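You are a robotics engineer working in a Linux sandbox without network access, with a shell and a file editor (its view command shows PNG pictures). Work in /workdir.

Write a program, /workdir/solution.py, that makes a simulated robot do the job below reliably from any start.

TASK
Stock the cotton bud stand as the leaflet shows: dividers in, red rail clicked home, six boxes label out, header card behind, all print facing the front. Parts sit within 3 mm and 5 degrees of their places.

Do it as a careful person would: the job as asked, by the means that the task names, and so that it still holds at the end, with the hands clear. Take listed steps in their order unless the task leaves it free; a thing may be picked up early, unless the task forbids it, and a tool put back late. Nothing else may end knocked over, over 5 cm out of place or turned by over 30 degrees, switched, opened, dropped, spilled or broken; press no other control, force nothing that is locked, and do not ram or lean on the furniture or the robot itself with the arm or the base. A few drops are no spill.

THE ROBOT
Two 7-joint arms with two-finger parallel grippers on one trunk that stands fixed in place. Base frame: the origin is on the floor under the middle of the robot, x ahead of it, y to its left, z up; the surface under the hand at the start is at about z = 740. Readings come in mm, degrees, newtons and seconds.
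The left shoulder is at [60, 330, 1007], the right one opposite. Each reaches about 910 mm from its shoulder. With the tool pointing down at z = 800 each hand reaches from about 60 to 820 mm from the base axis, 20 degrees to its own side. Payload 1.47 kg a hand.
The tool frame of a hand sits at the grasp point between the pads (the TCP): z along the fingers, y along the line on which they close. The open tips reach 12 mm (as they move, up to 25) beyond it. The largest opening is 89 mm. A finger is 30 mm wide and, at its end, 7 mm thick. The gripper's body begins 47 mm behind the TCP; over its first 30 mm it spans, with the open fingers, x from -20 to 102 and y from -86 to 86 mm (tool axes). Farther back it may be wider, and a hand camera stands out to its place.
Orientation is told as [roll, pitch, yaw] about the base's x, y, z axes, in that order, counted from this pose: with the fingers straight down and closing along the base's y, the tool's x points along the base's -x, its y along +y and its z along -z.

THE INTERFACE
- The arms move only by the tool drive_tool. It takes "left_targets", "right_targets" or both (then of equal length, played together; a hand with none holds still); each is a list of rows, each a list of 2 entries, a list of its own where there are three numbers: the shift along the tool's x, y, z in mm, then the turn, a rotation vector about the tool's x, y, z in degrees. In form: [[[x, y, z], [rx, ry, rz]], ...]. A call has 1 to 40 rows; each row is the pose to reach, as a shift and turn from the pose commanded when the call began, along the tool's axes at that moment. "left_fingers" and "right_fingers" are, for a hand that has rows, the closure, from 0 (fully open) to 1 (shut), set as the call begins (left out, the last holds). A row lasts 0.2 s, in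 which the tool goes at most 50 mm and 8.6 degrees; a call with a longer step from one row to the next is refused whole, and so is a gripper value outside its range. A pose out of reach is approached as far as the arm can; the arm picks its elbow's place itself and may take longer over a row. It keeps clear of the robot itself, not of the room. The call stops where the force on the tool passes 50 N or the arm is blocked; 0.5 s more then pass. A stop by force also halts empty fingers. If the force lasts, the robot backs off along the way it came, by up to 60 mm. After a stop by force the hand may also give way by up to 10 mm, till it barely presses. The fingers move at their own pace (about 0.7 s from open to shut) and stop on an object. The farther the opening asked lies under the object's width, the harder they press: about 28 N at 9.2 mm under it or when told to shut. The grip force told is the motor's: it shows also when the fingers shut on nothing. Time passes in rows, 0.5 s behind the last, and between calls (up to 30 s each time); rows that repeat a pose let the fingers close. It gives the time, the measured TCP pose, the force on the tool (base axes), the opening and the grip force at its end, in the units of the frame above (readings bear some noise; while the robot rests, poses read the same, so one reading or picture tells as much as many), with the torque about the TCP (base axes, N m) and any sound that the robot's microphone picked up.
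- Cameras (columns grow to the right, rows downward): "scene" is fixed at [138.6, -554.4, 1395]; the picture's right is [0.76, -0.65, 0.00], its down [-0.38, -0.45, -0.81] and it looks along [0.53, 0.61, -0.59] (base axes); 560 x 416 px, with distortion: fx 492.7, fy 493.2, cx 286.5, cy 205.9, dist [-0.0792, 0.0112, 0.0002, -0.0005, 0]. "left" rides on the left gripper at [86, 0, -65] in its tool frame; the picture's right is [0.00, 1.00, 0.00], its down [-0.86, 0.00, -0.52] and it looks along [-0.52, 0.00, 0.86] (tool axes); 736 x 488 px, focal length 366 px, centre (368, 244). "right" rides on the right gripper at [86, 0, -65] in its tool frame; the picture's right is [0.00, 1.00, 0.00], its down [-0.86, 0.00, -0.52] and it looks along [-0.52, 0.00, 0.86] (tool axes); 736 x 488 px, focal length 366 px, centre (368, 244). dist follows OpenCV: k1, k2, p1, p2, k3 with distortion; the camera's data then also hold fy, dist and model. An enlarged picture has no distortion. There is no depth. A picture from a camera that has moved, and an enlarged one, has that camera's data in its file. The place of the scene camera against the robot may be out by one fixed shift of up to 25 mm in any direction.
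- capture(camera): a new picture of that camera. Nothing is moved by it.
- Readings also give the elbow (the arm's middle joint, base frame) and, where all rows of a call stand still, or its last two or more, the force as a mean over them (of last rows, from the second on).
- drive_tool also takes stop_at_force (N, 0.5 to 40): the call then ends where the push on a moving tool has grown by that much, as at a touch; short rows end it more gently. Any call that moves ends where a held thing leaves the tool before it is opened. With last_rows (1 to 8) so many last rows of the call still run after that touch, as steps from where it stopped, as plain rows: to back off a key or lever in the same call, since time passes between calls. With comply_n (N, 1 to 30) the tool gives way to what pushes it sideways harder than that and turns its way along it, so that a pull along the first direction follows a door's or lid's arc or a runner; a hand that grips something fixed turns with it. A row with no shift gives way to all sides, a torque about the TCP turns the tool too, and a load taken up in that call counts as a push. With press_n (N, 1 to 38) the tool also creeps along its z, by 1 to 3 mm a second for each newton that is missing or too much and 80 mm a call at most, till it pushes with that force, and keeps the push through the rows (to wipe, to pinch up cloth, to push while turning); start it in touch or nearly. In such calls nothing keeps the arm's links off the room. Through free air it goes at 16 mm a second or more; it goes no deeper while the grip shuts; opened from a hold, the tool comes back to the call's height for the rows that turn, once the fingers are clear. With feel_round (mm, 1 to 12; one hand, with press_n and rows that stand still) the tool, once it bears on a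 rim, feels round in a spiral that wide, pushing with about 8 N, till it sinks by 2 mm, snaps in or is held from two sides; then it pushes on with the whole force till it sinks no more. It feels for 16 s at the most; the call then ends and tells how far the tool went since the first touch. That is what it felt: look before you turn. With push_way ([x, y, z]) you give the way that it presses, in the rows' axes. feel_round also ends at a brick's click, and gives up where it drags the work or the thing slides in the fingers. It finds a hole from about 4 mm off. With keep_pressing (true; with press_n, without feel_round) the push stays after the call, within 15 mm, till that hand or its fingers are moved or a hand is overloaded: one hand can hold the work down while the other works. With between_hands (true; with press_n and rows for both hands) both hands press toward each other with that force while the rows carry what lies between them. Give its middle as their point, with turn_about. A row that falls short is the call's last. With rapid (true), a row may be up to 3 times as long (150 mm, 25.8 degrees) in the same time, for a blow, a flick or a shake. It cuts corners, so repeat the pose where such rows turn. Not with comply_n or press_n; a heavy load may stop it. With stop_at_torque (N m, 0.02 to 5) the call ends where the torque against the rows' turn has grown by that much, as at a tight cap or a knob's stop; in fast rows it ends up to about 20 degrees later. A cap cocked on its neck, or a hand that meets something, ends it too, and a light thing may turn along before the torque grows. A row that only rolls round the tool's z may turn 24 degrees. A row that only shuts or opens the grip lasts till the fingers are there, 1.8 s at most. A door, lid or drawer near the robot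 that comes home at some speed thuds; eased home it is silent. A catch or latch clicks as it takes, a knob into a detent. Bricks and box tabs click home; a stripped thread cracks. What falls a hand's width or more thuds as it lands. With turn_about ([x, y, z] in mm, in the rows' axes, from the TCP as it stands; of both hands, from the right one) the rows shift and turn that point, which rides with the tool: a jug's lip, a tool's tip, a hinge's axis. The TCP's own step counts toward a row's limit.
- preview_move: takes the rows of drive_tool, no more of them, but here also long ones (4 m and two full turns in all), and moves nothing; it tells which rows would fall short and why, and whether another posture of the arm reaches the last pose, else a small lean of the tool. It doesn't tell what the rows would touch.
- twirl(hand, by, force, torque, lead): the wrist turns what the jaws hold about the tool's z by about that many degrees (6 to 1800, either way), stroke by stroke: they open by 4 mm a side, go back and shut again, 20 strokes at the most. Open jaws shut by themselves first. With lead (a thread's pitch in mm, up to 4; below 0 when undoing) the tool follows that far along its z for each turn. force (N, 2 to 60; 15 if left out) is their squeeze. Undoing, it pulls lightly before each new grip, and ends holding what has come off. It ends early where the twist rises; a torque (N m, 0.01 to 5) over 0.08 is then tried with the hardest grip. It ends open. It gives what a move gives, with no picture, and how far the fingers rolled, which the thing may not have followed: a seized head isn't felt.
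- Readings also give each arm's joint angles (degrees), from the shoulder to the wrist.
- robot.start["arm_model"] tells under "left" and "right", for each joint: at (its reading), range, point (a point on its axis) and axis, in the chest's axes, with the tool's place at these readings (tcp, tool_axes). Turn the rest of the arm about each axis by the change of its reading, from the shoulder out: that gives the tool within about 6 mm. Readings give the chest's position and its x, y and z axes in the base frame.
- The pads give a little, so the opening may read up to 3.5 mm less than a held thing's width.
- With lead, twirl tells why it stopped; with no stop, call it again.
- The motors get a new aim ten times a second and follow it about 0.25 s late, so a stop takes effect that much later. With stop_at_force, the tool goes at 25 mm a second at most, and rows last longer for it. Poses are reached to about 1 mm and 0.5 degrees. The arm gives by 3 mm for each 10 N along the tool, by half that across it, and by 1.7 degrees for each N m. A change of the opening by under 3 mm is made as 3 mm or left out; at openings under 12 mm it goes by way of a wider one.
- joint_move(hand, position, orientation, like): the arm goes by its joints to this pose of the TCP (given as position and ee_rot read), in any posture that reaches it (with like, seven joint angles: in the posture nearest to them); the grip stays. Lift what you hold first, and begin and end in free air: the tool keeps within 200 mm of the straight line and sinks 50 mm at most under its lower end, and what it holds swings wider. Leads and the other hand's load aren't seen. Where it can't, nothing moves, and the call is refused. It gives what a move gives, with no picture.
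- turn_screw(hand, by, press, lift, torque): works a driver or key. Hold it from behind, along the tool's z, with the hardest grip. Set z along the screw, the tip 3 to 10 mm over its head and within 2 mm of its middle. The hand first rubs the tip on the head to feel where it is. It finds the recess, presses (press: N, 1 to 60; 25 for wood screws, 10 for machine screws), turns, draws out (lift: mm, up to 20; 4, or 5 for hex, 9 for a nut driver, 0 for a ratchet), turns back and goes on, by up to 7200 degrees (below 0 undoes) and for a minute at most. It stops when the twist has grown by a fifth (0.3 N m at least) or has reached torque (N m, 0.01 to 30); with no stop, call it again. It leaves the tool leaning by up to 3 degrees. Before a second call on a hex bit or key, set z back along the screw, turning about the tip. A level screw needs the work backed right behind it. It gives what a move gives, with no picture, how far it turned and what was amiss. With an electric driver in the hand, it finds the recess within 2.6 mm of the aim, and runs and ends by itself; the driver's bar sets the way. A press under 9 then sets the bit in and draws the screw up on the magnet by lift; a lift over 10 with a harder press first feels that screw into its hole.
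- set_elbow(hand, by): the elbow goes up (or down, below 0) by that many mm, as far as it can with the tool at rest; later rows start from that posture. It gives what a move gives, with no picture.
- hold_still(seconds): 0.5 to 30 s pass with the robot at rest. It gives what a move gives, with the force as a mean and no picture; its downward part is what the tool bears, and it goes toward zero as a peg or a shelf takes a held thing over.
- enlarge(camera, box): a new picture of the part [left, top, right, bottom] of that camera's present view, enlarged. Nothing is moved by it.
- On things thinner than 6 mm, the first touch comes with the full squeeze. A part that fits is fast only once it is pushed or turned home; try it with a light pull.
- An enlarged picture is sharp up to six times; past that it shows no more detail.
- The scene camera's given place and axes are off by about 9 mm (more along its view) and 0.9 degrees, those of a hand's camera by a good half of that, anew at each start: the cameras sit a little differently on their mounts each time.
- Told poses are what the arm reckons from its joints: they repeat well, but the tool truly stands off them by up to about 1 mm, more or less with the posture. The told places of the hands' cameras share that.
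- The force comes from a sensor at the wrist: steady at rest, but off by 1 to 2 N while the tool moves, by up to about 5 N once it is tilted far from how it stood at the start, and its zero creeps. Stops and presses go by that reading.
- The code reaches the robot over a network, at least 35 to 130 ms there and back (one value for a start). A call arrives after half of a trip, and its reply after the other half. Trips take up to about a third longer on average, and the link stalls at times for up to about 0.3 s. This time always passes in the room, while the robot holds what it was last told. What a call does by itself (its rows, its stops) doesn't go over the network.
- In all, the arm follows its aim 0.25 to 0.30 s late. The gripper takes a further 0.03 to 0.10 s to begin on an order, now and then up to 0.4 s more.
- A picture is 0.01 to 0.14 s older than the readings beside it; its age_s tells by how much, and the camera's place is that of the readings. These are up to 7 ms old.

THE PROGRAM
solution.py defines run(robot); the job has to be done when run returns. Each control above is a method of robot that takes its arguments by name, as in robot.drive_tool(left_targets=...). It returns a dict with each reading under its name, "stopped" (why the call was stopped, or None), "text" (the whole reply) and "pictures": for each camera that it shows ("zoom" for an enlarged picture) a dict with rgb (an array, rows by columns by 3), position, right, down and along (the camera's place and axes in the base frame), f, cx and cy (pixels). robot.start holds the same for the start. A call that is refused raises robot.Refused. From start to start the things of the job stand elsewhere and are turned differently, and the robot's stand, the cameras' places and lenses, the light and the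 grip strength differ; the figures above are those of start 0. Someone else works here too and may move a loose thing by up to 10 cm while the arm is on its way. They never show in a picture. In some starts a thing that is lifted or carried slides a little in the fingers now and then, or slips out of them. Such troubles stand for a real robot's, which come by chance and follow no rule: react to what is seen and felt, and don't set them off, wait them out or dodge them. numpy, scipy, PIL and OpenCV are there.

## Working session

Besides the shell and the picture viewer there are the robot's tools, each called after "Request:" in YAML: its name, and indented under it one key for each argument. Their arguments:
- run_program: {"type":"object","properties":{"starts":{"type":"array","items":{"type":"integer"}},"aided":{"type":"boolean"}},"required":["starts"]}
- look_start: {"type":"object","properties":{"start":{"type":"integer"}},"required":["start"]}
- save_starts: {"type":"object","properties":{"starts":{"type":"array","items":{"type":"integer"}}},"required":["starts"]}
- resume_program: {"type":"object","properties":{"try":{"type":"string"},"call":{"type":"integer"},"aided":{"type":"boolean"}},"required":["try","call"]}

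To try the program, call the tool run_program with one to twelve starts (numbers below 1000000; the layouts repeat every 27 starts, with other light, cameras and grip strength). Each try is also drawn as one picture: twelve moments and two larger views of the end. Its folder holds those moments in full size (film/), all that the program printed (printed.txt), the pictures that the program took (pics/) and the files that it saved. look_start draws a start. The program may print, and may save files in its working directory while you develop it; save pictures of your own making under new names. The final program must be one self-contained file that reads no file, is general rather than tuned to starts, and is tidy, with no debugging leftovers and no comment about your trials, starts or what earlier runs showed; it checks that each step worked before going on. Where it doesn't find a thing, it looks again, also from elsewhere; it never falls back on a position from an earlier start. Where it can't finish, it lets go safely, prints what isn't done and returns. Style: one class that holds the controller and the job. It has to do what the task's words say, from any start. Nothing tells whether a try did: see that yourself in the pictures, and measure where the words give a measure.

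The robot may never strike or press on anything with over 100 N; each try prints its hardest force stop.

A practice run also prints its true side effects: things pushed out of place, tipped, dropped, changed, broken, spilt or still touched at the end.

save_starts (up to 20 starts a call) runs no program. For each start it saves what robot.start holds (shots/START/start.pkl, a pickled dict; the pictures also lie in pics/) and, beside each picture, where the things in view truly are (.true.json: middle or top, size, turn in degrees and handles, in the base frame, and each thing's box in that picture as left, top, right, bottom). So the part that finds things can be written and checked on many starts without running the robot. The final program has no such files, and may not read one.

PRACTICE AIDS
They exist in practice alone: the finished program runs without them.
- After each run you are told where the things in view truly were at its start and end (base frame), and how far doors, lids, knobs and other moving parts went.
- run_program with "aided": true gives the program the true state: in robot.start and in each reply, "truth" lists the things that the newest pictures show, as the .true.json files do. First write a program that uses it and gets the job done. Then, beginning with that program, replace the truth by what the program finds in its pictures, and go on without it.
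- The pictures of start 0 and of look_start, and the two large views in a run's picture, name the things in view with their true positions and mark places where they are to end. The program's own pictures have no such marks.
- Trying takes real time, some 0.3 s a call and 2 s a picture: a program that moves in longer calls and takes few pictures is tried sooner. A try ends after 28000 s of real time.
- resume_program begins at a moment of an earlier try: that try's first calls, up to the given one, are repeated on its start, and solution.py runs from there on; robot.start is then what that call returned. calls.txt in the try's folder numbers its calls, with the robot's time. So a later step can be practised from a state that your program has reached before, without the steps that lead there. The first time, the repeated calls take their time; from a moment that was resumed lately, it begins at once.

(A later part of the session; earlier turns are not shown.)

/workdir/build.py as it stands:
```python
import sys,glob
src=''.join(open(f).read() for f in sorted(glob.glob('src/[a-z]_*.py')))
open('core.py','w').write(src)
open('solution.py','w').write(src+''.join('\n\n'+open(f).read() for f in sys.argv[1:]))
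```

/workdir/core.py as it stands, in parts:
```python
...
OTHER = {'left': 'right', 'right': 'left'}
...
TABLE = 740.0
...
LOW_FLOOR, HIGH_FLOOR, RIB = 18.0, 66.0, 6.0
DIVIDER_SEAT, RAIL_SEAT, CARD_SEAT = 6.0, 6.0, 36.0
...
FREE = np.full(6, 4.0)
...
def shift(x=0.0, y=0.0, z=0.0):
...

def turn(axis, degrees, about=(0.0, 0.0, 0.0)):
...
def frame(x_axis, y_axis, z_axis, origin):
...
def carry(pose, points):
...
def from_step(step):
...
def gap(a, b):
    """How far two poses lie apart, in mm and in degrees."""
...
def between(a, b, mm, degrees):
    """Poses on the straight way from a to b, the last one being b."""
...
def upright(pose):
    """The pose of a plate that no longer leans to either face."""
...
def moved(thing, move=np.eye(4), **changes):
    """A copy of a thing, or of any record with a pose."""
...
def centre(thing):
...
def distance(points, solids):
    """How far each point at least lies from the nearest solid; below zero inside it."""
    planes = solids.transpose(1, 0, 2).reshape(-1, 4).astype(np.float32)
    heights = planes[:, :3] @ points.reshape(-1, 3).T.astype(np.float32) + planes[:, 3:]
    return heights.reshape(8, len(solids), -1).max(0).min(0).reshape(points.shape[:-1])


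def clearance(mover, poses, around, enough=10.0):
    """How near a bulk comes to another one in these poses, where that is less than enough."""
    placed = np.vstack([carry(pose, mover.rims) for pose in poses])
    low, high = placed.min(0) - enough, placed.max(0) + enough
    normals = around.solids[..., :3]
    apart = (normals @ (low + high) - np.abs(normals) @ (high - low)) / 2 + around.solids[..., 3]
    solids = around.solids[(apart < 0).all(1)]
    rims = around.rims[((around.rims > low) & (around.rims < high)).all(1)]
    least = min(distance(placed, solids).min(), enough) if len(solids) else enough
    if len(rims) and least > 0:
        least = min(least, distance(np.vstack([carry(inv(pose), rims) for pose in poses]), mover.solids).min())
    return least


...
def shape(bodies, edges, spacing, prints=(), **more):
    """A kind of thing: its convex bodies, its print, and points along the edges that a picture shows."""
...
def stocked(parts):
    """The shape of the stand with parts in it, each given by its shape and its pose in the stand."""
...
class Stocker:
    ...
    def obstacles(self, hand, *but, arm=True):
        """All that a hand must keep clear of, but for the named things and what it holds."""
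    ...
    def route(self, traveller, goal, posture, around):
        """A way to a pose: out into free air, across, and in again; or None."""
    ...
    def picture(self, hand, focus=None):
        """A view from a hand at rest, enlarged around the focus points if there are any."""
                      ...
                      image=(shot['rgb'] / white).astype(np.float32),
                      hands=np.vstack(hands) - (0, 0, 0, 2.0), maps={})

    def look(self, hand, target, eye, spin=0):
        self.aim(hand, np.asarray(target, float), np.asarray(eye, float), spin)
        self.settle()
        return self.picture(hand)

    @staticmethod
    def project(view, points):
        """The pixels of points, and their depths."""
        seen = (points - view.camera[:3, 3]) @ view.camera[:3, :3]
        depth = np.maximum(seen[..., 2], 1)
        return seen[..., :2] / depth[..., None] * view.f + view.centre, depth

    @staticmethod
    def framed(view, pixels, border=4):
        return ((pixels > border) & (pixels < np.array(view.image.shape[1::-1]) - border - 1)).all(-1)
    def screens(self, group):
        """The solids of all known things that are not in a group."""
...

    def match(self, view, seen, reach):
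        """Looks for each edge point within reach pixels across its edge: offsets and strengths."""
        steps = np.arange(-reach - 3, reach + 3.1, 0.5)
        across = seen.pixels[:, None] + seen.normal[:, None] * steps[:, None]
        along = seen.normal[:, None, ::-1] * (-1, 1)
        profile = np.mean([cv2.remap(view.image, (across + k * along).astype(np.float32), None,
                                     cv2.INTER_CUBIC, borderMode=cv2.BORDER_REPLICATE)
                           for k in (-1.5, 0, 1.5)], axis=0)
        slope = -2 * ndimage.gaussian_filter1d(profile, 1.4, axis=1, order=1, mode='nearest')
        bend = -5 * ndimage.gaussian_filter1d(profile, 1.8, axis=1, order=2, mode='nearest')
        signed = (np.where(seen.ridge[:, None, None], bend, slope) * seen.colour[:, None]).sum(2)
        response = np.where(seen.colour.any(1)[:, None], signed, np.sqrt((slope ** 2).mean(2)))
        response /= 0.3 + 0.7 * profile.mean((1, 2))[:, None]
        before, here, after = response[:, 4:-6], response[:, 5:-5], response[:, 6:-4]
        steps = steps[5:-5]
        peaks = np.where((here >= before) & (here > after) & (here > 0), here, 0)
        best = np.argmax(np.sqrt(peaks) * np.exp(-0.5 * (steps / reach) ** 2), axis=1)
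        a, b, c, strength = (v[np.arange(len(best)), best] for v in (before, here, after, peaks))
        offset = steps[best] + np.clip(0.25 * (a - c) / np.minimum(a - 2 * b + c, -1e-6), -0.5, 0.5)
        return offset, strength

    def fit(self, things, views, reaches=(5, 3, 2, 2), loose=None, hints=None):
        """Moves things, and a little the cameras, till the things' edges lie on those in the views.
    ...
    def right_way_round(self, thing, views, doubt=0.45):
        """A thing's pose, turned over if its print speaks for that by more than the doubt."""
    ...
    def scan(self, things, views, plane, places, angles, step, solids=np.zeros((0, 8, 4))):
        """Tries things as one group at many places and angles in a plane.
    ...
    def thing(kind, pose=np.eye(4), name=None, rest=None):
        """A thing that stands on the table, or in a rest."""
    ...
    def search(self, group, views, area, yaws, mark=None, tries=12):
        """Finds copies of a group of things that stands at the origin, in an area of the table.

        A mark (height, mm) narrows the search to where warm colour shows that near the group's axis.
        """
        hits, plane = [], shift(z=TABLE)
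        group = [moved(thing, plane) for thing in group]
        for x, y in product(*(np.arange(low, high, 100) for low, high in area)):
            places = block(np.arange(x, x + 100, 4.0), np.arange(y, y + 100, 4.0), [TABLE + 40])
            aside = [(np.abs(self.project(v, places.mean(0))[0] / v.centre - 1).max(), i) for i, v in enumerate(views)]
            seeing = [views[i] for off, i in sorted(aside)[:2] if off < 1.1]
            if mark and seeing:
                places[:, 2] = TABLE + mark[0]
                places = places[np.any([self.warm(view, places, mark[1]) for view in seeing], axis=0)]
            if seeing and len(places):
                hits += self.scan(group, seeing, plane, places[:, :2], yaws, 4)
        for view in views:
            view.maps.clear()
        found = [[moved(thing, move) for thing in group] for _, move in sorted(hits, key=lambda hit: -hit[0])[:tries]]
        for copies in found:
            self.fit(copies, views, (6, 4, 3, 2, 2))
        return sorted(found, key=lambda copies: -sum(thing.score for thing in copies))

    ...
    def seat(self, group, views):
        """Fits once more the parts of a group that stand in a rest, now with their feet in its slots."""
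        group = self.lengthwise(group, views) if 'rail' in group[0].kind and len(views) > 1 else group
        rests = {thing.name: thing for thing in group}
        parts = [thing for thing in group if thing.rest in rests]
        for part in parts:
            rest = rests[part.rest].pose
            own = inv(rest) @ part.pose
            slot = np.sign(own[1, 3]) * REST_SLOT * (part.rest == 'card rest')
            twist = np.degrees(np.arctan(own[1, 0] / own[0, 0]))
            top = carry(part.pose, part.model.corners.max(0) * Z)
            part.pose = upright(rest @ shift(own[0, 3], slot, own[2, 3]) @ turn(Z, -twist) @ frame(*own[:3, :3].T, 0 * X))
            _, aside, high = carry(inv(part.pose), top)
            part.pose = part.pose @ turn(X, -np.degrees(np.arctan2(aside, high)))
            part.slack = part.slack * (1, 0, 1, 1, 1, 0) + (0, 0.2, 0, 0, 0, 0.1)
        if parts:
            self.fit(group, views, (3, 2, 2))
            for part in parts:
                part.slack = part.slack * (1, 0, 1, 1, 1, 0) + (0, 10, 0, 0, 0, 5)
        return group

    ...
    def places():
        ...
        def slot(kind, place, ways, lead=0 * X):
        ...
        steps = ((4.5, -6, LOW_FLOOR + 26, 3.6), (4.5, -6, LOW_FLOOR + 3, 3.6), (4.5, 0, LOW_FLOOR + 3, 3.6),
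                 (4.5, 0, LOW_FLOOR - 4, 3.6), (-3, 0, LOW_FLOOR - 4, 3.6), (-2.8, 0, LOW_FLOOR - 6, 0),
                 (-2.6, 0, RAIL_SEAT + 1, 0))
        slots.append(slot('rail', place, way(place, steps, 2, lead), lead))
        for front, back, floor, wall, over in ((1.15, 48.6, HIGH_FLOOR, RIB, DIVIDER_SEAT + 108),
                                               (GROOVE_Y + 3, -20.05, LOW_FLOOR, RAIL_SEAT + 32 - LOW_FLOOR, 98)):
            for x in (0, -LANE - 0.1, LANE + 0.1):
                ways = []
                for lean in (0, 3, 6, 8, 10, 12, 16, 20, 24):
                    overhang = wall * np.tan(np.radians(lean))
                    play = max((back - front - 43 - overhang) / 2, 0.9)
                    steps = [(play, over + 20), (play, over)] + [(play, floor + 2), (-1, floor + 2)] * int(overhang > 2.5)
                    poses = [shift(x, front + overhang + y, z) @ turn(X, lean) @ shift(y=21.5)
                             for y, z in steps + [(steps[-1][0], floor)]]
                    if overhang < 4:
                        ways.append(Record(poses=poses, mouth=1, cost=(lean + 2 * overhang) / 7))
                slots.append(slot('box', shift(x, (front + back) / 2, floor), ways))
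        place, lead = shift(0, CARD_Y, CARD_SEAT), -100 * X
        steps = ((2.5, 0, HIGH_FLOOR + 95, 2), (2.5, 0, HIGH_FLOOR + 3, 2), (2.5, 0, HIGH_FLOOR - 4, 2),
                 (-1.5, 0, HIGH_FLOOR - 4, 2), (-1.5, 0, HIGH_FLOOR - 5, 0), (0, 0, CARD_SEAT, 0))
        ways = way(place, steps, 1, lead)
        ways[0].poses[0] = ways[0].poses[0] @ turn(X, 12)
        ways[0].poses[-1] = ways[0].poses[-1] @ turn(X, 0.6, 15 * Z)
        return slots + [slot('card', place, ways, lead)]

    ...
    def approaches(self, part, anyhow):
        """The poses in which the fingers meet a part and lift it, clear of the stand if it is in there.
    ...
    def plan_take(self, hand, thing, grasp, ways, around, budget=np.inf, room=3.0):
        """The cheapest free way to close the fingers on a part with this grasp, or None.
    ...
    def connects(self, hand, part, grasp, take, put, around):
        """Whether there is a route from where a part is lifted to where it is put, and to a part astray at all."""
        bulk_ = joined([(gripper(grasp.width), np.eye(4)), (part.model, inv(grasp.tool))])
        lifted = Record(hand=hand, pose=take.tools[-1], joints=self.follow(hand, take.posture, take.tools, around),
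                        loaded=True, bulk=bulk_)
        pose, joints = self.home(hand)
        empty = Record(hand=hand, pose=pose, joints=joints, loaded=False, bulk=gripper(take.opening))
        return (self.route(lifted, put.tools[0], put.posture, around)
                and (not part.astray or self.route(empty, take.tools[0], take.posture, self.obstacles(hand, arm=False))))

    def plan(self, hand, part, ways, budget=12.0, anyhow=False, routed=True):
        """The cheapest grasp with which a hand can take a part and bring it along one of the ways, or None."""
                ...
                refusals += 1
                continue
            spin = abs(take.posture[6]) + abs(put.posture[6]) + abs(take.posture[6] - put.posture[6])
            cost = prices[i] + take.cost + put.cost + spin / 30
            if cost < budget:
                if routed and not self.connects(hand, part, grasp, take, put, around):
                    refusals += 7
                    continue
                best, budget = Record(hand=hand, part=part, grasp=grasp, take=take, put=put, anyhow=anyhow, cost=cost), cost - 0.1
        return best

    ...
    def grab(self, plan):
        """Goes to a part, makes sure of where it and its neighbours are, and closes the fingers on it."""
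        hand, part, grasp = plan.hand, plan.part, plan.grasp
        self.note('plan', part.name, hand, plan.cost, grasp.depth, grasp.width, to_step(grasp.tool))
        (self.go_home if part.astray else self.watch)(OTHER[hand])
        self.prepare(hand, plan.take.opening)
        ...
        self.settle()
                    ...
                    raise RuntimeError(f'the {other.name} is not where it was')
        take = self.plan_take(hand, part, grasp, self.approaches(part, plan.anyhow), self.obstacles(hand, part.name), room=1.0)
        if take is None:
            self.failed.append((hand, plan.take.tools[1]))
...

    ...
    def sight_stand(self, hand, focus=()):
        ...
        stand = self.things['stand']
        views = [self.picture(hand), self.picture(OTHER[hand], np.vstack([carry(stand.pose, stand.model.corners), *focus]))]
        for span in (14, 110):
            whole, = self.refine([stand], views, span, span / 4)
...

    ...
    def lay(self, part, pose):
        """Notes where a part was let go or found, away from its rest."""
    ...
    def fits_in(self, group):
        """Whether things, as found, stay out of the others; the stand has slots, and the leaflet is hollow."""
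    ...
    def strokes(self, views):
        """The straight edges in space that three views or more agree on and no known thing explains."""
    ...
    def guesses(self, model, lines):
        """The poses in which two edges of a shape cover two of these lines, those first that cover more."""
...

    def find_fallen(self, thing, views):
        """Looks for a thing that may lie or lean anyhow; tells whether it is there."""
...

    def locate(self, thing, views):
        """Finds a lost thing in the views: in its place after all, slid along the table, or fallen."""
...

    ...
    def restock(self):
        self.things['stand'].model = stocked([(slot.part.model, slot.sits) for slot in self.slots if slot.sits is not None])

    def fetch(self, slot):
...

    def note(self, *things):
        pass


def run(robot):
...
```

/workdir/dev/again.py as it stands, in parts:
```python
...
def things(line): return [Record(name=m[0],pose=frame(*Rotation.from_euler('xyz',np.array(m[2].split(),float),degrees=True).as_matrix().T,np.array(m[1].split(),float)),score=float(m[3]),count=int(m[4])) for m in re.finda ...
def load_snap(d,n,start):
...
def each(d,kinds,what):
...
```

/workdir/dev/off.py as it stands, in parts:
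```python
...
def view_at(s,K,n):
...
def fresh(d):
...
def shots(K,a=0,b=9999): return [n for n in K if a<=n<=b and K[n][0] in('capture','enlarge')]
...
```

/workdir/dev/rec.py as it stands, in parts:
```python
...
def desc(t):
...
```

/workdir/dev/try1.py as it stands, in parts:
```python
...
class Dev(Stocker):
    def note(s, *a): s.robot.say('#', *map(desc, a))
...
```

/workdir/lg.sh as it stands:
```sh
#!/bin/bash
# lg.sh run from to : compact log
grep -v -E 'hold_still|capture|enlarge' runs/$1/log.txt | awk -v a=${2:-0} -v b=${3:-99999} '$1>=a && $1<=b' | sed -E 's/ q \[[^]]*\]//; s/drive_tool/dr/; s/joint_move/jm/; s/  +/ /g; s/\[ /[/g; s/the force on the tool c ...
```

View /workdir/o.png

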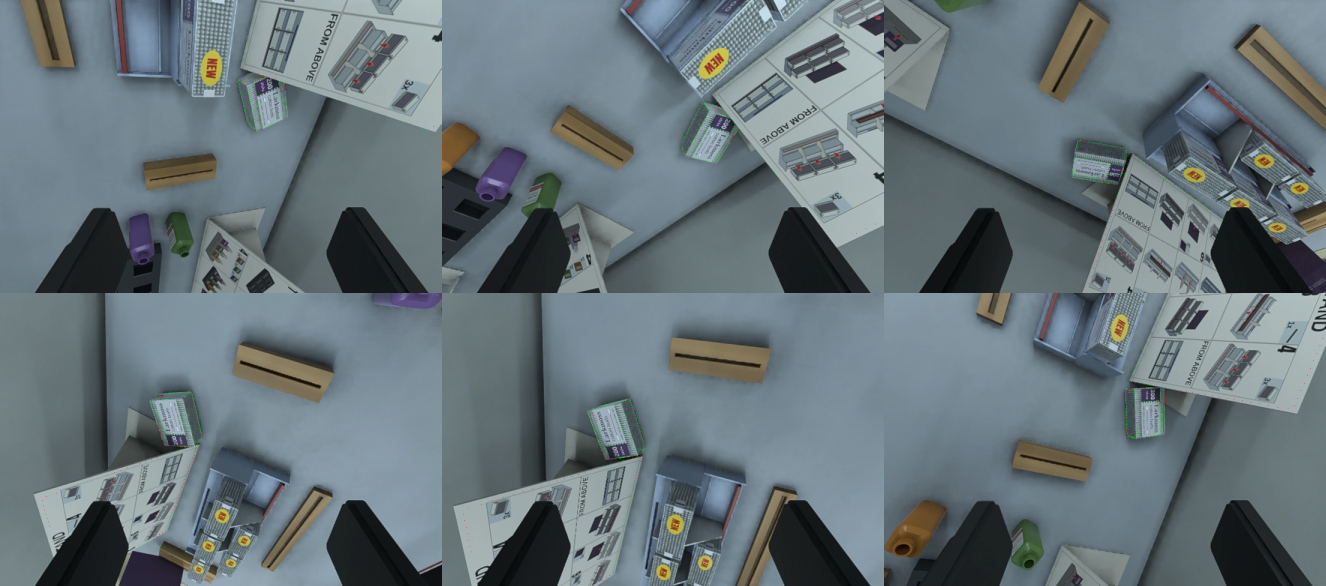

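```bash
cd /workdir && python - <<'E'
from dev.sub import *
sub('a','''    return heights.reshape(8, len(solids), -1).max(0).min(0).reshape(points.shape[:-1])
''','''    return heights.reshape(8, len(solids), *points.shape[:-1]).max(0).min(0, initial=np.inf)
''')
sub('a','''    least = min(distance(placed, solids).min(), enough) if len(solids) else enough
''','''    least = min(distance(placed, solids).min(), enough)
''')
sub('d','''        hits, plane = [], shift(z=TABLE)
''','''        hits, plane, known = [], shift(z=TABLE), self.screens(group)
''')
sub('d','''            seeing = [views[i] for off, i in sorted(aside)[:2] if off < 1.1]
''','''            seeing = [views[i] for off, i in sorted(aside)[:2] if off < 1.1]
            places = places[distance(places - 32 * Z, known) > 0]
''')
between('g','    def find_fallen(self','    def locate(self','''    def leaning(self, thing, views):
        """Copies of a thing in the poses that the straight edges in the views suggest, the likeliest first."""
        model, solids, rated = thing.model, self.screens([]), []
        core = model.middle + 0.85 * (model.rims[::3] - model.middle)
        free = (pose for pose in self.guesses(model, self.strokes(views))
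                if distance(carry(pose, core), solids).min() > -8)
        for pose in islice(free, 250):
            guess = moved(thing, pose=pose)
            hits = self.scan([guess], views, shift(*centre(guess)), np.zeros((1, 2)), [0], 0, solids)
            rated.append((hits[0][0], guess))
        return [guess for _, guess in sorted(rated, key=lambda each: -each[0])]

    def lying(self, thing, views):
        """Copies of a thing where it seems to lie nearby on one of its sides, the likeliest first."""
        area, found = centre(thing)[:2, None] + (-200, 200), []
        for axis, degrees in [(X, 90), (X, -90)] + [(Y, 90), (Y, -90), (X, 180)] * (thing.kind == 'box'):
            pose, guess = turn(axis, degrees) @ shift(*-thing.model.middle), moved(thing)
            self.lay(guess, shift(z=-carry(pose, thing.model.corners)[:, 2].min()) @ pose)
            found += [copy for copy, in self.search([guess], views, area, np.arange(0, 360, 9), tries=4)]
        return sorted(found, key=lambda copy: -copy.score)

    def find_fallen(self, thing, views):
        """Looks for a thing that may lean or lie anyhow; tells whether it is there."""
        for source in (self.leaning, self.lying):
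            found = []
            for guess in source(thing, views):
                if len(found) < 12 and all(max(gap(guess.pose, other.pose)) > 6 for other in found):
                    guess = moved(guess, pivot=thing.model.middle, slack=FREE)
                    self.fit([guess], views, (6, 4, 3))
                    guess.pose = self.right_way_round(guess, views, 0.1)
                    self.fit([guess], views, (4, 3, 2, 2))
                    found.append(guess)
            for guess in sorted(found, key=lambda guess: -guess.score * guess.count / (guess.count + 100)):
                self.note('fallen?', guess)
                if guess.score > 0.64 and guess.count > 150 and self.fits_in([guess]):
                    self.lay(thing, guess.pose)
                    return True
        return False

''')
E
python build.py dev/rec.py dev/try1.py; cat > t6.py <<'E'
from dev.again import *
for d,n,m,name in (('037_start49',368,390,'box 3'),('037_start49',391,415,'box 3'),('037_start49',416,435,'box 3'),('037_start40',266,290,'box 5'),('037_start40',291,314,'box 5')):
    s0,K=fresh(d);sn=max(k for k in (int(f.split('snap')[1][:-4]) for f in glob.glob(f'runs/{d}/snap*.pkl')) if k<=n);s=load_snap(d,sn,s0.robot.start)
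    V=[view_at(s,K,k) for k in shots(K,n,m)];p=s.things[name];t0=time.process_time()
    L=s.lying(p,V);t1=time.process_time();r=s.find_fallen(p,V)
    print(d,sn,len(V),[desc(g) for g in L[:2]],round(t1-t0),r,desc(p),flush=True)
E
export OMP_NUM_THREADS=1 OPENBLAS_NUM_THREADS=1; python t6.py
```

```text
037_start49 368 6 ['box 3 [ 854.7 -121.9  762.2] [-89.7   0.2 -62.1] s=0.91 n=1195', 'box 3 [ 854.7 -122.   761.9] [ 89.7  -0.1 118.1] s=0.78 n=1220'] 10 True box 3 [ 854.2 -122.   763.1] [-88.8   1.3 -61.5] s=0.00 n=0
037_start49 391 6 ['box 3 [ 855.4 -121.4  762.2] [-89.7   0.2 -62.7] s=0.80 n=897', 'box 3 [ 855.3 -121.3  762.2] [-89.7   0.2 -62.7] s=0.80 n=907'] 10 True box 3 [ 854.9 -122.1  762.7] [-88.6   1.3 -61.6] s=0.00 n=0
037_start49 416 5 ['box 3 [ 854.5 -122.3  762.2] [-89.8   0.2 -62.1] s=0.90 n=817', 'box 3 [ 854.4 -122.2  762. ] [ 89.7  -0.1 118.1] s=0.78 n=801'] 8 True box 3 [ 853.9 -122.2  763.4] [-88.9   1.4 -61.5] s=0.00 n=0
037_start40 266 6 ['box 5 [ 333.9 -117.6  793. ] [ -90.5  -89.9 -172.4] s=0.79 n=892', 'box 5 [ 334.7 -118.2  793.3] [-165.    89.8  112.1] s=0.67 n=875'] 13 True box 5 [ 334.  -117.7  792.5] [-135.2  -89.8 -127.7] s=0.00 n=0
037_start40 291 6 ['box 5 [ 338.8 -118.2  792.8] [114.6  90.   27. ] s=0.56 n=947', 'box 5 [ 338.6 -118.4  792.8] [101.1 -89.9  -8.9] s=0.55 n=935'] 10 True box 5 [ 334.9 -117.9  792.4] [ -87.1  -89.7 -176.4] s=0.00 n=0
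```

```bash
cd /workdir && cat > t6.py <<'E'
import glob,re,collections,numpy as np
C=collections.Counter()
for d in sorted(glob.glob('runs/03[2-9]_start*')+glob.glob('runs/04*_start*')):
    kind=None;seq=[];rub=0
    for l in open(d+'/log.txt'):
        w=l.split()
        if len(w)<3 or w[1]!='#': continue
        if w[2]=='plan': kind=next(k for k in('box','divider','rail','card') if k in l);seq=[];rub=0
        if w[2]=='rub': rub+=1
        if w[2]=='stopped': seq.append((w[0],float(w[3]),re.sub(r'\s+',' ',l[l.index('['):].strip())))
        if w[2]=='check' and seq:
            C[kind,len(seq),rub>0]+=1
            if len(seq)>1: print(d[5:],kind,rub,seq)
            seq=[]
for k in sorted(C): print(k,C[k])
E
python t6.py | cut -c1-250
```

```text
032_start13 card 3 [('398', 33.99, '[ 1.54 -1.89 34.23 -0.17 -1.78 -0.17]'), ('410', 33.55, '[ 0.54 -0.23 33.76 -0.27 -1.72 0.07]'), ('426', 1.34, '[-0.59 1.66 1.35 0.31 0.01 -0.17]')]
032_start22 rail 1 [('165', 11.81, '[-3.41 -0.42 12.81 -0.04 -0.65 -0.09]'), ('178', 2.05, '[-1.66 0.59 2.94 -0.03 0.79 0.02]')]
034_start58 card 2 [('394', 34.17, '[ 0.8 -0.09 34.4 -0.12 -1.93 0.09]'), ('410', 0.79, '[-0.75 2.08 0.79 0.19 0. -0.24]')]
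034_start68 card 5 [('403', 34.48, '[ 1.79 0. 34.9 0.01 -1.82 -0.23]'), ('420', 29.65, '[-0.64 1.45 29.76 0.3 -0.56 -0.18]'), ('438', 1.52, '[-0.05 3. 1.54 -0.15 -0.12 -0.05]')]
034_start71 box 0 [('374', 6.69, '[-0.24 2.24 9.66 7.97 0.15 0.19]'), ('381', 1.57, '[ 0.45 0.26 3.83 6.04 -0.1 -0.41]')]
034_start73 box 0 [('260', 8.82, '[ 0.24 0.38 8.92 -0.12 -0.28 0.14]'), ('267', 2.0, '[-0.26 0.21 1.94 0. 0.17 -0.07]')]
034_start73 card 3 [('395', 33.22, '[ 1.19 -0.62 33.98 0.17 -1.5 0.05]'), ('407', 33.8, '[ 1.38 -0.08 34.83 -0.04 -1.97 -0.19]'), ('423', 1.31, '[-1.99 1.82 1.3 0.51 0.06 0.03]')]
035_start24 card 3 [('384', 33.75, '[ 2.15 0.44 34.01 0.11 -1.85 0.31]'), ('396', 34.36, '[ 0.25 0.04 34.64 -0.06 -1.92 -0.17]'), ('412', 0.99, '[-1.66 1.99 0.99 0.49 0.07 -0.45]')]
035_start29 card 3 [('492', 28.94, '[-1.36 1.45 28.94 0.65 -0.05 -0.39]'), ('508', 1.09, '[ 2.13 3.4 1.09 0.48 -0.32 -0.05]')]
035_start74 divider 2 [('74', 19.3, '[-4.14 -1.64 19.34 -0.65 -0.06 -0.15]'), ('89', 0.17, '[-0.16 -1.78 0.26 0.22 -0.25 -0.01]')]
036_start34 card 3 [('492', 29.28, '[-0.31 1.04 29.31 0.42 -0.37 -0.14]'), ('508', 1.87, '[ 0.46 1.53 1.86 0.35 -0. -0.47]')]
036_start38 divider 1 [('74', 21.2, '[-3.59 0.76 21.18 -0.19 0.04 0.06]'), ('87', 1.49, '[-0.71 1.21 1.31 -0.09 0.44 -0. ]')]
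036_start39 rail 1 [('172', 6.8, '[ 3.93 -1.17 7.78 0.26 0.25 -0.12]'), ('186', 0.14, '[-1.99 0.86 1.14 0.05 -0.25 0.15]')]
036_start54 divider 1 [('76', 9.47, '[-1.28 0.41 9.6 -0.16 -0.35 -0.19]'), ('89', 1.01, '[0.16 0.46 0.91 0.21 0.26 0.25]')]
037_start43 box 0 [('275', 4.13, '[-0.26 0.32 4.13 -0.18 0.06 0.07]'), ('282', 0.62, '[-0.19 -0.11 0.62 -0.1 -0.05 0. ]')]
037_start44 card 3 [('414', 30.53, '[-3.29 -1.02 30.52 -0.02 -0.06 0.11]'), ('430', 1.28, '[ 0.59 1.78 1.3 1.05 -0.02 -0.01]')]
041_start32 card 2 [('534', 34.48, '[ 2.02 0.27 34.69 0.05 -1.96 0.11]'), ('546', 35.25, '[ 0.85 -0.41 35.44 -0.13 -1.81 0.15]'), ('559', 3.26, '[-0.55 1.29 3.33 0.84 -0.61 -0.24]')]
('box', 1, False) 320
('box', 2, False) 3
('card', 1, False) 37
('card', 1, True) 6
('card', 2, True) 4
('card', 3, True) 5
('divider', 1, False) 109
('divider', 1, True) 3
('divider', 2, True) 3
('rail', 1, False) 45
('rail', 1, True) 7
('rail', 2, True) 2
```

```bash
cd /workdir && cat > t6.py <<'E'
import glob,re,collections,numpy as np
np.set_printoptions(precision=2,suppress=True,linewidth=200)
R=collections.defaultdict(list)
for d in sorted(glob.glob('runs/03[2-9]_start*')+glob.glob('runs/04*_start*')):
    kind=None;seq=[];rub=0
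    for l in open(d+'/log.txt'):
        w=l.split()
        if len(w)<3 or w[1]!='#': continue
        if w[2]=='plan': kind=next(k for k in('box','divider','rail','card') if k in l);seq=[];rub=0
        if w[2]=='rub': rub+=1
        if w[2]=='stopped': seq.append(np.array(l[l.index('[')+1:].strip(' ]\n').split(),float))
        if w[2]=='check' and seq:
            R[kind,len(seq)>1 or rub>0].append(np.r_[seq[-1],np.array(l.rsplit('[',1)[1].split(']')[0].split(),float)]);seq=[]
for k in sorted(R):
    if k[0]!='box': a=np.array(R[k]);print(k,len(a),'\n ',a.mean(0),'\n ',a.std(0))
E
python t6.py; W=190 ./lg.sh 041_start32 519 559 | grep -v "# stand"
```

```text
('card', False) 37 
  [-0.09  0.51  0.54  0.34 -0.07 -0.1  -0.09  0.4  -0.03  0.09 -0.1  -0.07] 
  [0.54 0.42 0.76 0.24 0.1  0.12 0.38 0.83 0.48 1.26 0.11 0.07]
('card', True) 15 
  [-0.3   1.87  0.94  0.54 -0.11 -0.13 -0.11  0.16  0.19  0.43  0.02 -0.03] 
  [1.07 0.74 0.91 0.3  0.19 0.18 0.43 0.82 0.9  1.02 0.33 0.04]
('divider', False) 109 
  [ 0.09 -0.09  0.35 -0.02 -0.    0.01 -0.   -0.01  0.15 -0.    0.02  0.  ] 
  [0.42 0.41 0.43 0.14 0.11 0.12 0.31 0.09 0.22 0.15 0.09 0.09]
('divider', True) 6 
  [-0.2  -0.08  1.31  0.01  0.11  0.02 -0.1  -0.22 -0.   -0.07  0.06 -0.  ] 
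  [0.51 0.91 0.9  0.16 0.23 0.11 0.5  0.48 0.22 0.17 0.1  0.1 ]
('rail', False) 45 
  [-0.55  0.31  1.76  0.05 -0.04 -0.01  0.05 -0.08 -0.01 -0.39 -0.03  0.  ] 
  [1.28 0.32 1.49 0.15 0.16 0.09 0.17 0.07 0.36 0.23 0.18 0.05]
('rail', True) 9 
  [-1.06  0.04  1.88  0.05  0.11 -0.01 -0.05  0.14  0.12 -0.06 -0.04  0.03] 
  [1.2  0.51 0.93 0.17 0.27 0.08 0.13 0.56 0.28 0.79 0.17 0.06]
521 # measured [stand [654.9 133.8 740.1] [0.2 -0.1 -95.2] s=0.99 n=2974] [card [727.4 127.1 905.3] [12.8 -1.9 -95.3] s=0.92 n=149] [-2.16 2.69 0.06 0.8 0.29 -0. ]
522 dr left t 963.0 [689.3, 138.0, 1073.7] [-12.6, 24.1, 80.0] F [0.7, -0.5, -0.3] w 3.9 26.0 
523 dr left t 968.3 [725.6, 134.8, 986.8] [0.7, 24.2, 85.1] F [0.4, -0.3, -0.1] w 3.9 25.6 
526 # measured [stand [655.2 133.2 740.2] [0.2 -0.1 -95.1] s=0.99 n=2974] [card [725.8 125.3 814. ] [0.2 -2. -95.2] s=0.92 n=106] [-0.23 0.18 1.07 0.07 0.02 -0.03]
527 dr left t 971.2 [725.6, 135.1, 985.5] [0.7, 24.3, 85.1] F [0.8, -0.1, 0.1] w 3.9 25.6 
528 dr left t 971.9 [725.5, 133.5, 985.3] [0.7, 24.3, 85.1] F [0.6, -0.3, 0.2] w 3.9 25.2 
529 dr left t 972.7 [725.7, 134.8, 985.3] [0.7, 24.3, 85.1] F [0.8, -0.3, -0.1] w 3.9 25.5 
530 dr left t 973.5 [725.2, 133.4, 985.0] [0.7, 24.3, 85.1] F [0.8, -0.3, -0.1] w 3.9 25.5 
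531 dr left t 974.2 [726.2, 134.1, 984.9] [0.7, 24.3, 85.1] F [0.7, -0.3, 0.0] w 3.9 26.0 
532 dr left t 975.7 [725.6, 134.3, 983.6] [0.6, 23.9, 85.1] F [0.7, -0.1, 0.5] w 3.9 25.5 stopped in row 5 (left hand): TOUCH
532 # rub 38.58
533 dr left t 981.3 [725.2, 134.2, 983.8] [0.6, 24.2, 85.1] F [0.8, -0.8, 4.2] w 3.9 25.7 
534 dr left t 982.9 [726.0, 134.8, 983.5] [0.7, 24.4, 85.3] F [0.7, -0.3, 0.6] w 3.9 25.3 stopped in row 3 (left hand): TOUCH
534 # stopped 34.48 [2.02 0.27 34.69 0.05 -1.96 0.11]
535 dr left t 983.7 [725.8, 134.7, 985.2] [0.9, 25.1, 85.4] F [0.8, 0.1, -0.2] w 3.9 25.6 
538 # measured [stand [655.1 133.6 740. ] [0.2 -0.1 -95.1] s=0.99 n=2974] [card [725.6 124.2 813.3] [0.1 -2.3 -95. ] s=0.93 n=105] [-1.31 -0.03 0.2 -0.01 0.48 -0.01]
539 dr left t 986.6 [725.9, 134.7, 985.4] [0.8, 25.1, 85.3] F [1.0, -0.1, -0.1] w 3.9 25.3 
540 dr left t 987.4 [725.9, 134.7, 985.4] [0.8, 25.1, 85.3] F [0.9, 0.2, -0.1] w 3.9 25.1 
541 dr left t 988.1 [726.0, 136.5, 985.1] [0.9, 25.1, 85.4] F [1.0, -0.4, -0.2] w 3.9 26.0 
542 dr left t 988.9 [726.8, 135.2, 985.0] [0.9, 25.1, 85.3] F [0.9, -0.1, -0.1] w 3.9 25.2 
543 dr left t 989.6 [726.8, 135.3, 985.1] [0.8, 25.1, 85.3] F [0.8, 0.1, -0.2] w 3.9 25.9 
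544 dr left t 991.0 [726.4, 135.6, 984.5] [0.8, 25.0, 85.3] F [0.9, -0.4, 1.1] w 3.9 25.5 stopped in row 4 (left hand): TOUCH
544 # rub 39.85
545 dr left t 996.6 [725.8, 135.7, 983.9] [0.9, 24.7, 85.4] F [0.2, -0.7, 4.1] w 3.9 25.4 
546 dr left t 998.0 [725.9, 135.9, 983.9] [0.9, 24.7, 85.4] F [0.5, -0.1, 2.4] w 3.9 25.8 stopped in row 4 (left hand): TOUCH
546 # stopped 35.25 [0.85 -0.41 35.44 -0.13 -1.81 0.15]
547 dr left t 998.8 [726.3, 135.0, 983.9] [0.9, 24.9, 85.4] F [0.7, 0.1, 0.2] w 3.9 25.5 
550 # measured [stand [655.2 133.9 740.1] [0.1 -0.1 -95.1] s=0.99 n=2974] [card [726. 125.1 812.1] [0. -2.1 -95.1] s=0.93 n=104] [-0.31 0.01 -0.01 0. 0.14 -0. ]
551 dr left t 1001.6 [727.0, 134.9, 984.8] [0.8, 25.6, 84.9] F [0.7, 0.1, -0.2] w 3.9 25.9 
552 dr left t 1002.4 [726.8, 137.3, 984.9] [0.8, 25.7, 84.8] F [1.0, -0.4, -0.2] w 3.9 26.0 
553 dr left t 1003.1 [726.2, 136.5, 985.2] [0.7, 25.6, 84.8] F [1.1, -0.5, 0.5] w 3.9 25.7 
554 dr left t 1003.9 [726.1, 136.5, 985.2] [0.8, 25.6, 84.8] F [1.2, -0.5, 0.3] w 3.9 25.1 
555 dr left t 1004.7 [726.1, 136.5, 985.2] [0.8, 25.6, 84.8] F [1.1, -0.7, 0.3] w 3.9 25.5 
556 dr left t 1006.2 [727.1, 136.9, 977.5] [0.5, 25.7, 84.8] F [1.8, -0.7, -0.4] w 3.9 25.7 
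557 dr left t 1008.9 [726.9, 141.1, 977.2] [0.4, 25.8, 84.7] F [2.0, -1.1, -0.4] w 3.9 25.8 
558 dr left t 1010.5 [726.1, 135.1, 973.2] [0.5, 23.6, 84.8] F [2.5, -0.1, 0.2] w 3.9 25.7 
559 dr left t 1014.6 [724.9, 133.9, 951.9] [-0.1, 23.6, 84.6] F [2.6, -0.4, -0.3] w 3.9 25.8 stopped in row 17 (left hand): TOUCH
559 # stopped 3.26 [-0.55 1.29 3.33 0.84 -0.61 -0.24]
```

```bash
cd /workdir && python - <<'E'
from dev.sub import *
sub('e','''        steps = ((2.5, 0, HIGH_FLOOR + 95, 2), (2.5, 0, HIGH_FLOOR + 3, 2), (2.5, 0, HIGH_FLOOR - 4, 2),
                 (-1.5, 0, HIGH_FLOOR - 4, 2), (-1.5, 0, HIGH_FLOOR - 5, 0), (0, 0, CARD_SEAT, 0))
''','''        steps = ((4, 0.5, HIGH_FLOOR + 95, 2), (4, 0.5, HIGH_FLOOR + 3, 2), (4, 0.5, HIGH_FLOOR - 4, 2),
                 (-1.5, 0.5, HIGH_FLOOR - 4, 2), (-1.5, 0.5, HIGH_FLOOR - 5, 0), (0, 0.3, CARD_SEAT, 0))
''')
E
cat build.py; grep -n "self.note" src/*.py | cut -c1-90; awk 'length>120{print FILENAME":"FNR": "length}' src/*.py; python -c "import pyflakes" ; python -c "import pycodestyle"
```

```text
import sys,glob
src=''.join(open(f).read() for f in sorted(glob.glob('src/[a-z]_*.py')))
open('core.py','w').write(src)
open('solution.py','w').write(src+''.join('\n\n'+open(f).read() for f in sys.argv[1:]))
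src/d_finding.py:189:        self.note(*self.things.values())
src/f_hands.py:7:        self.note('plan', part.name, hand, plan.cost, grasp.depth, grasp.
src/f_hands.py:14:        self.note('close look', *copies)
src/f_hands.py:141:        self.note('slid', seen, to_step(inv(last) @ seen.pose))
src/f_hands.py:154:            self.note('stand', span, whole, to_step(inv(views[1].camera
src/f_hands.py:171:            self.note('measured', self.things['stand'], held, to_step(i
src/f_hands.py:204:            self.note('rub', self.tool(hand)[2, 3] - tools[-1][2, 3])
src/f_hands.py:236:            self.note('stopped', left, to_step(inv(self.things['stand']
src/f_hands.py:296:            self.note('pulled', len(poses), self.force('left'))
src/g_mending.py:73:            self.note('slid?', *copies)
src/g_mending.py:198:                self.note('fallen?', guess)
src/g_mending.py:342:        self.note('hand over', to_step(self.held.grasp.tool), to_step
src/h_job.py:10:        self.note('check', seen, to_step(inv(place) @ seen.pose), self.pri
src/d_finding.py:85: 122
src/e_planning.py:37: 122
src/e_planning.py:161: 121
src/e_planning.py:195: 130
src/f_hands.py:26: 127
src/f_hands.py:150: 124
src/h_job.py:26: 124Traceback (most recent call last):
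  File "<string>", line 1, in <module>
    import pyflakes
ModuleNotFoundError: No module named 'pyflakes'
Traceback (most recent call last):
  File "<string>", line 1, in <module>
    import pycodestyle
ModuleNotFoundError: No module named 'pycodestyle'
```

```bash
cd /workdir && cat > build.py <<'E'
import sys,glob,re
src=''.join(open(f).read() for f in sorted(glob.glob('src/[a-z]_*.py')))
open('core.py','w').write(src)
if len(sys.argv)==1:
    src=re.sub(r'^ +self\.note\(.*\n','',src,flags=re.M).replace('\n    def note(self, *things):\n        pass\n','')
    assert 'note(' not in src
open('solution.py','w').write(src+''.join('\n\n'+open(f).read() for f in sys.argv[1:]))
E
python - <<'E'
from dev.sub import *
sub('d','''            part.pose = upright(rest @ shift(own[0, 3], slot, own[2, 3]) @ turn(Z, -twist) @ frame(*own[:3, :3].T, 0 * X))
''','''            part.pose = upright(rest @ turn(Z, -twist, (own[0, 3], slot, 0)) @ shift(y=slot - own[1, 3]) @ own)
''')
sub('e','''                    steps = [(play, over + 20), (play, over)] + [(play, floor + 2), (-1, floor + 2)] * int(overhang > 2.5)
''','''                    steps = [(play, over + 20), (play, over)]
                    if overhang > 2.5:
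                        steps += [(play, floor + 2), (-1, floor + 2)]
''')
sub('e',"for lean in (0, 3, 6, 8, 10, 12, 16, 20, 24):","for lean in (0, 3, 6, 8, 10, 12, 16, 20, 24):")
sub('e','''        return (self.route(lifted, put.tools[0], put.posture, around)
                and (not part.astray or self.route(empty, take.tools[0], take.posture, self.obstacles(hand, arm=False))))
''','''        return self.route(lifted, put.tools[0], put.posture, around) and (
            not part.astray or self.route(empty, take.tools[0], take.posture, self.obstacles(hand, arm=False)))
''')
sub('e','''                best, budget = Record(hand=hand, part=part, grasp=grasp, take=take, put=put, anyhow=anyhow, cost=cost), cost - 0.1
''','''                best = Record(hand=hand, part=part, grasp=grasp, take=take, put=put, anyhow=anyhow, cost=cost)
                budget = cost - 0.1
''')
sub('f','''        take = self.plan_take(hand, part, grasp, self.approaches(part, plan.anyhow), self.obstacles(hand, part.name), room=1.0)
''','''        around = self.obstacles(hand, part.name)
        take = self.plan_take(hand, part, grasp, self.approaches(part, plan.anyhow), around, room=1.0)
''')
sub('f','''        views = [self.picture(hand), self.picture(OTHER[hand], np.vstack([carry(stand.pose, stand.model.corners), *focus]))]
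''','''        focus = np.vstack([carry(stand.pose, stand.model.corners), *focus])
        views = [self.picture(hand), self.picture(OTHER[hand], focus)]
''')
sub('h','''        self.things['stand'].model = stocked([(slot.part.model, slot.sits) for slot in self.slots if slot.sits is not None])
''','''        parts = [(slot.part.model, slot.sits) for slot in self.slots if slot.sits is not None]
        self.things['stand'].model = stocked(parts)
''')
E
python build.py; awk 'length>120{print FILENAME":"FNR": "length}' solution.py; cat > dev/lint.py <<'E'
import ast,re,collections
src=open('solution.py').read();T=ast.parse(src)
used=collections.Counter(n.id for n in ast.walk(T) if isinstance(n,ast.Name) and isinstance(n.ctx,ast.Load))
attrs=collections.Counter(n.attr for n in ast.walk(T) if isinstance(n,ast.Attribute) and isinstance(n.ctx,ast.Load))
for n in T.body:
    names=[]
    if isinstance(n,(ast.Import,ast.ImportFrom)): names=[a.asname or a.name for a in n.names]
    if isinstance(n,ast.FunctionDef): names=[n.name]
    if isinstance(n,ast.Assign): names=[m.id for t in n.targets for m in ast.walk(t) if isinstance(m,ast.Name)]
    for k in names:
        if not used[k]: print('unused',k)
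C=next(n for n in T.body if isinstance(n,ast.ClassDef));M={m.name for m in C.body if isinstance(m,ast.FunctionDef)}
for m in M:
    if not attrs[m]: print('unused method',m)
S={n.attr for n in ast.walk(C) if isinstance(n,ast.Attribute) and isinstance(n.ctx,ast.Store) and getattr(n.value,'id','')=='self'}
print('undefined',{n.attr for n in ast.walk(C) if isinstance(n,ast.Attribute) and getattr(n.value,'id','')=='self'}-S-M)
for f in ast.walk(T):
    if isinstance(f,ast.FunctionDef):
        st={n.id for n in ast.walk(f) if isinstance(n,ast.Name) and isinstance(n.ctx,ast.Store)}|{a.arg for a in f.args.args}
        ld={n.id for n in ast.walk(f) if isinstance(n,ast.Name) and isinstance(n.ctx,ast.Load)}
        if st-ld-{'_'}: print(f.name,'unused',st-ld-{'_'})
        if f.end_lineno-f.lineno>45: print(f.name,'long',f.end_lineno-f.lineno)
kw={k.arg for n in ast.walk(T) if isinstance(n,ast.Call) and getattr(n.func,'id','')=='Record' for k in n.keywords}
print('fields never read',{k for k in kw if k and not attrs[k]})
print(len(src.split('\n')),'lines')
E
python dev/lint.py; python - <<'E'
from core import *
rng=np.random.default_rng(0);own=from_step(rng.normal(size=6)*5);rest=from_step(rng.normal(size=6)*50);slot=20;twist=3.
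print(np.abs(rest @ shift(own[0, 3], slot, own[2, 3]) @ turn(Z, -twist) @ frame(*own[:3, :3].T, 0 * X)-rest @ turn(Z, -twist, (own[0, 3], slot, 0)) @ shift(y=slot - own[1, 3]) @ own).max())
E
```

```text
unused run
unused method __init__
undefined set()
match unused {'self'}
fit long 56
places long 46
fields never read set()
2156 lines
7.105427357601002e-15
```

```bash
cd /workdir && python - <<'E'
from dev.sub import *
sub('c',"    def match(self, view, seen, reach):","    @staticmethod\n    def match(view, seen, reach):")
E
python build.py dev/rec.py dev/try1.py; cp -r src old/src_043; df -h /workdir | tail -1
```

```text
/dev/vda        252G   16G   66G  20% /
```

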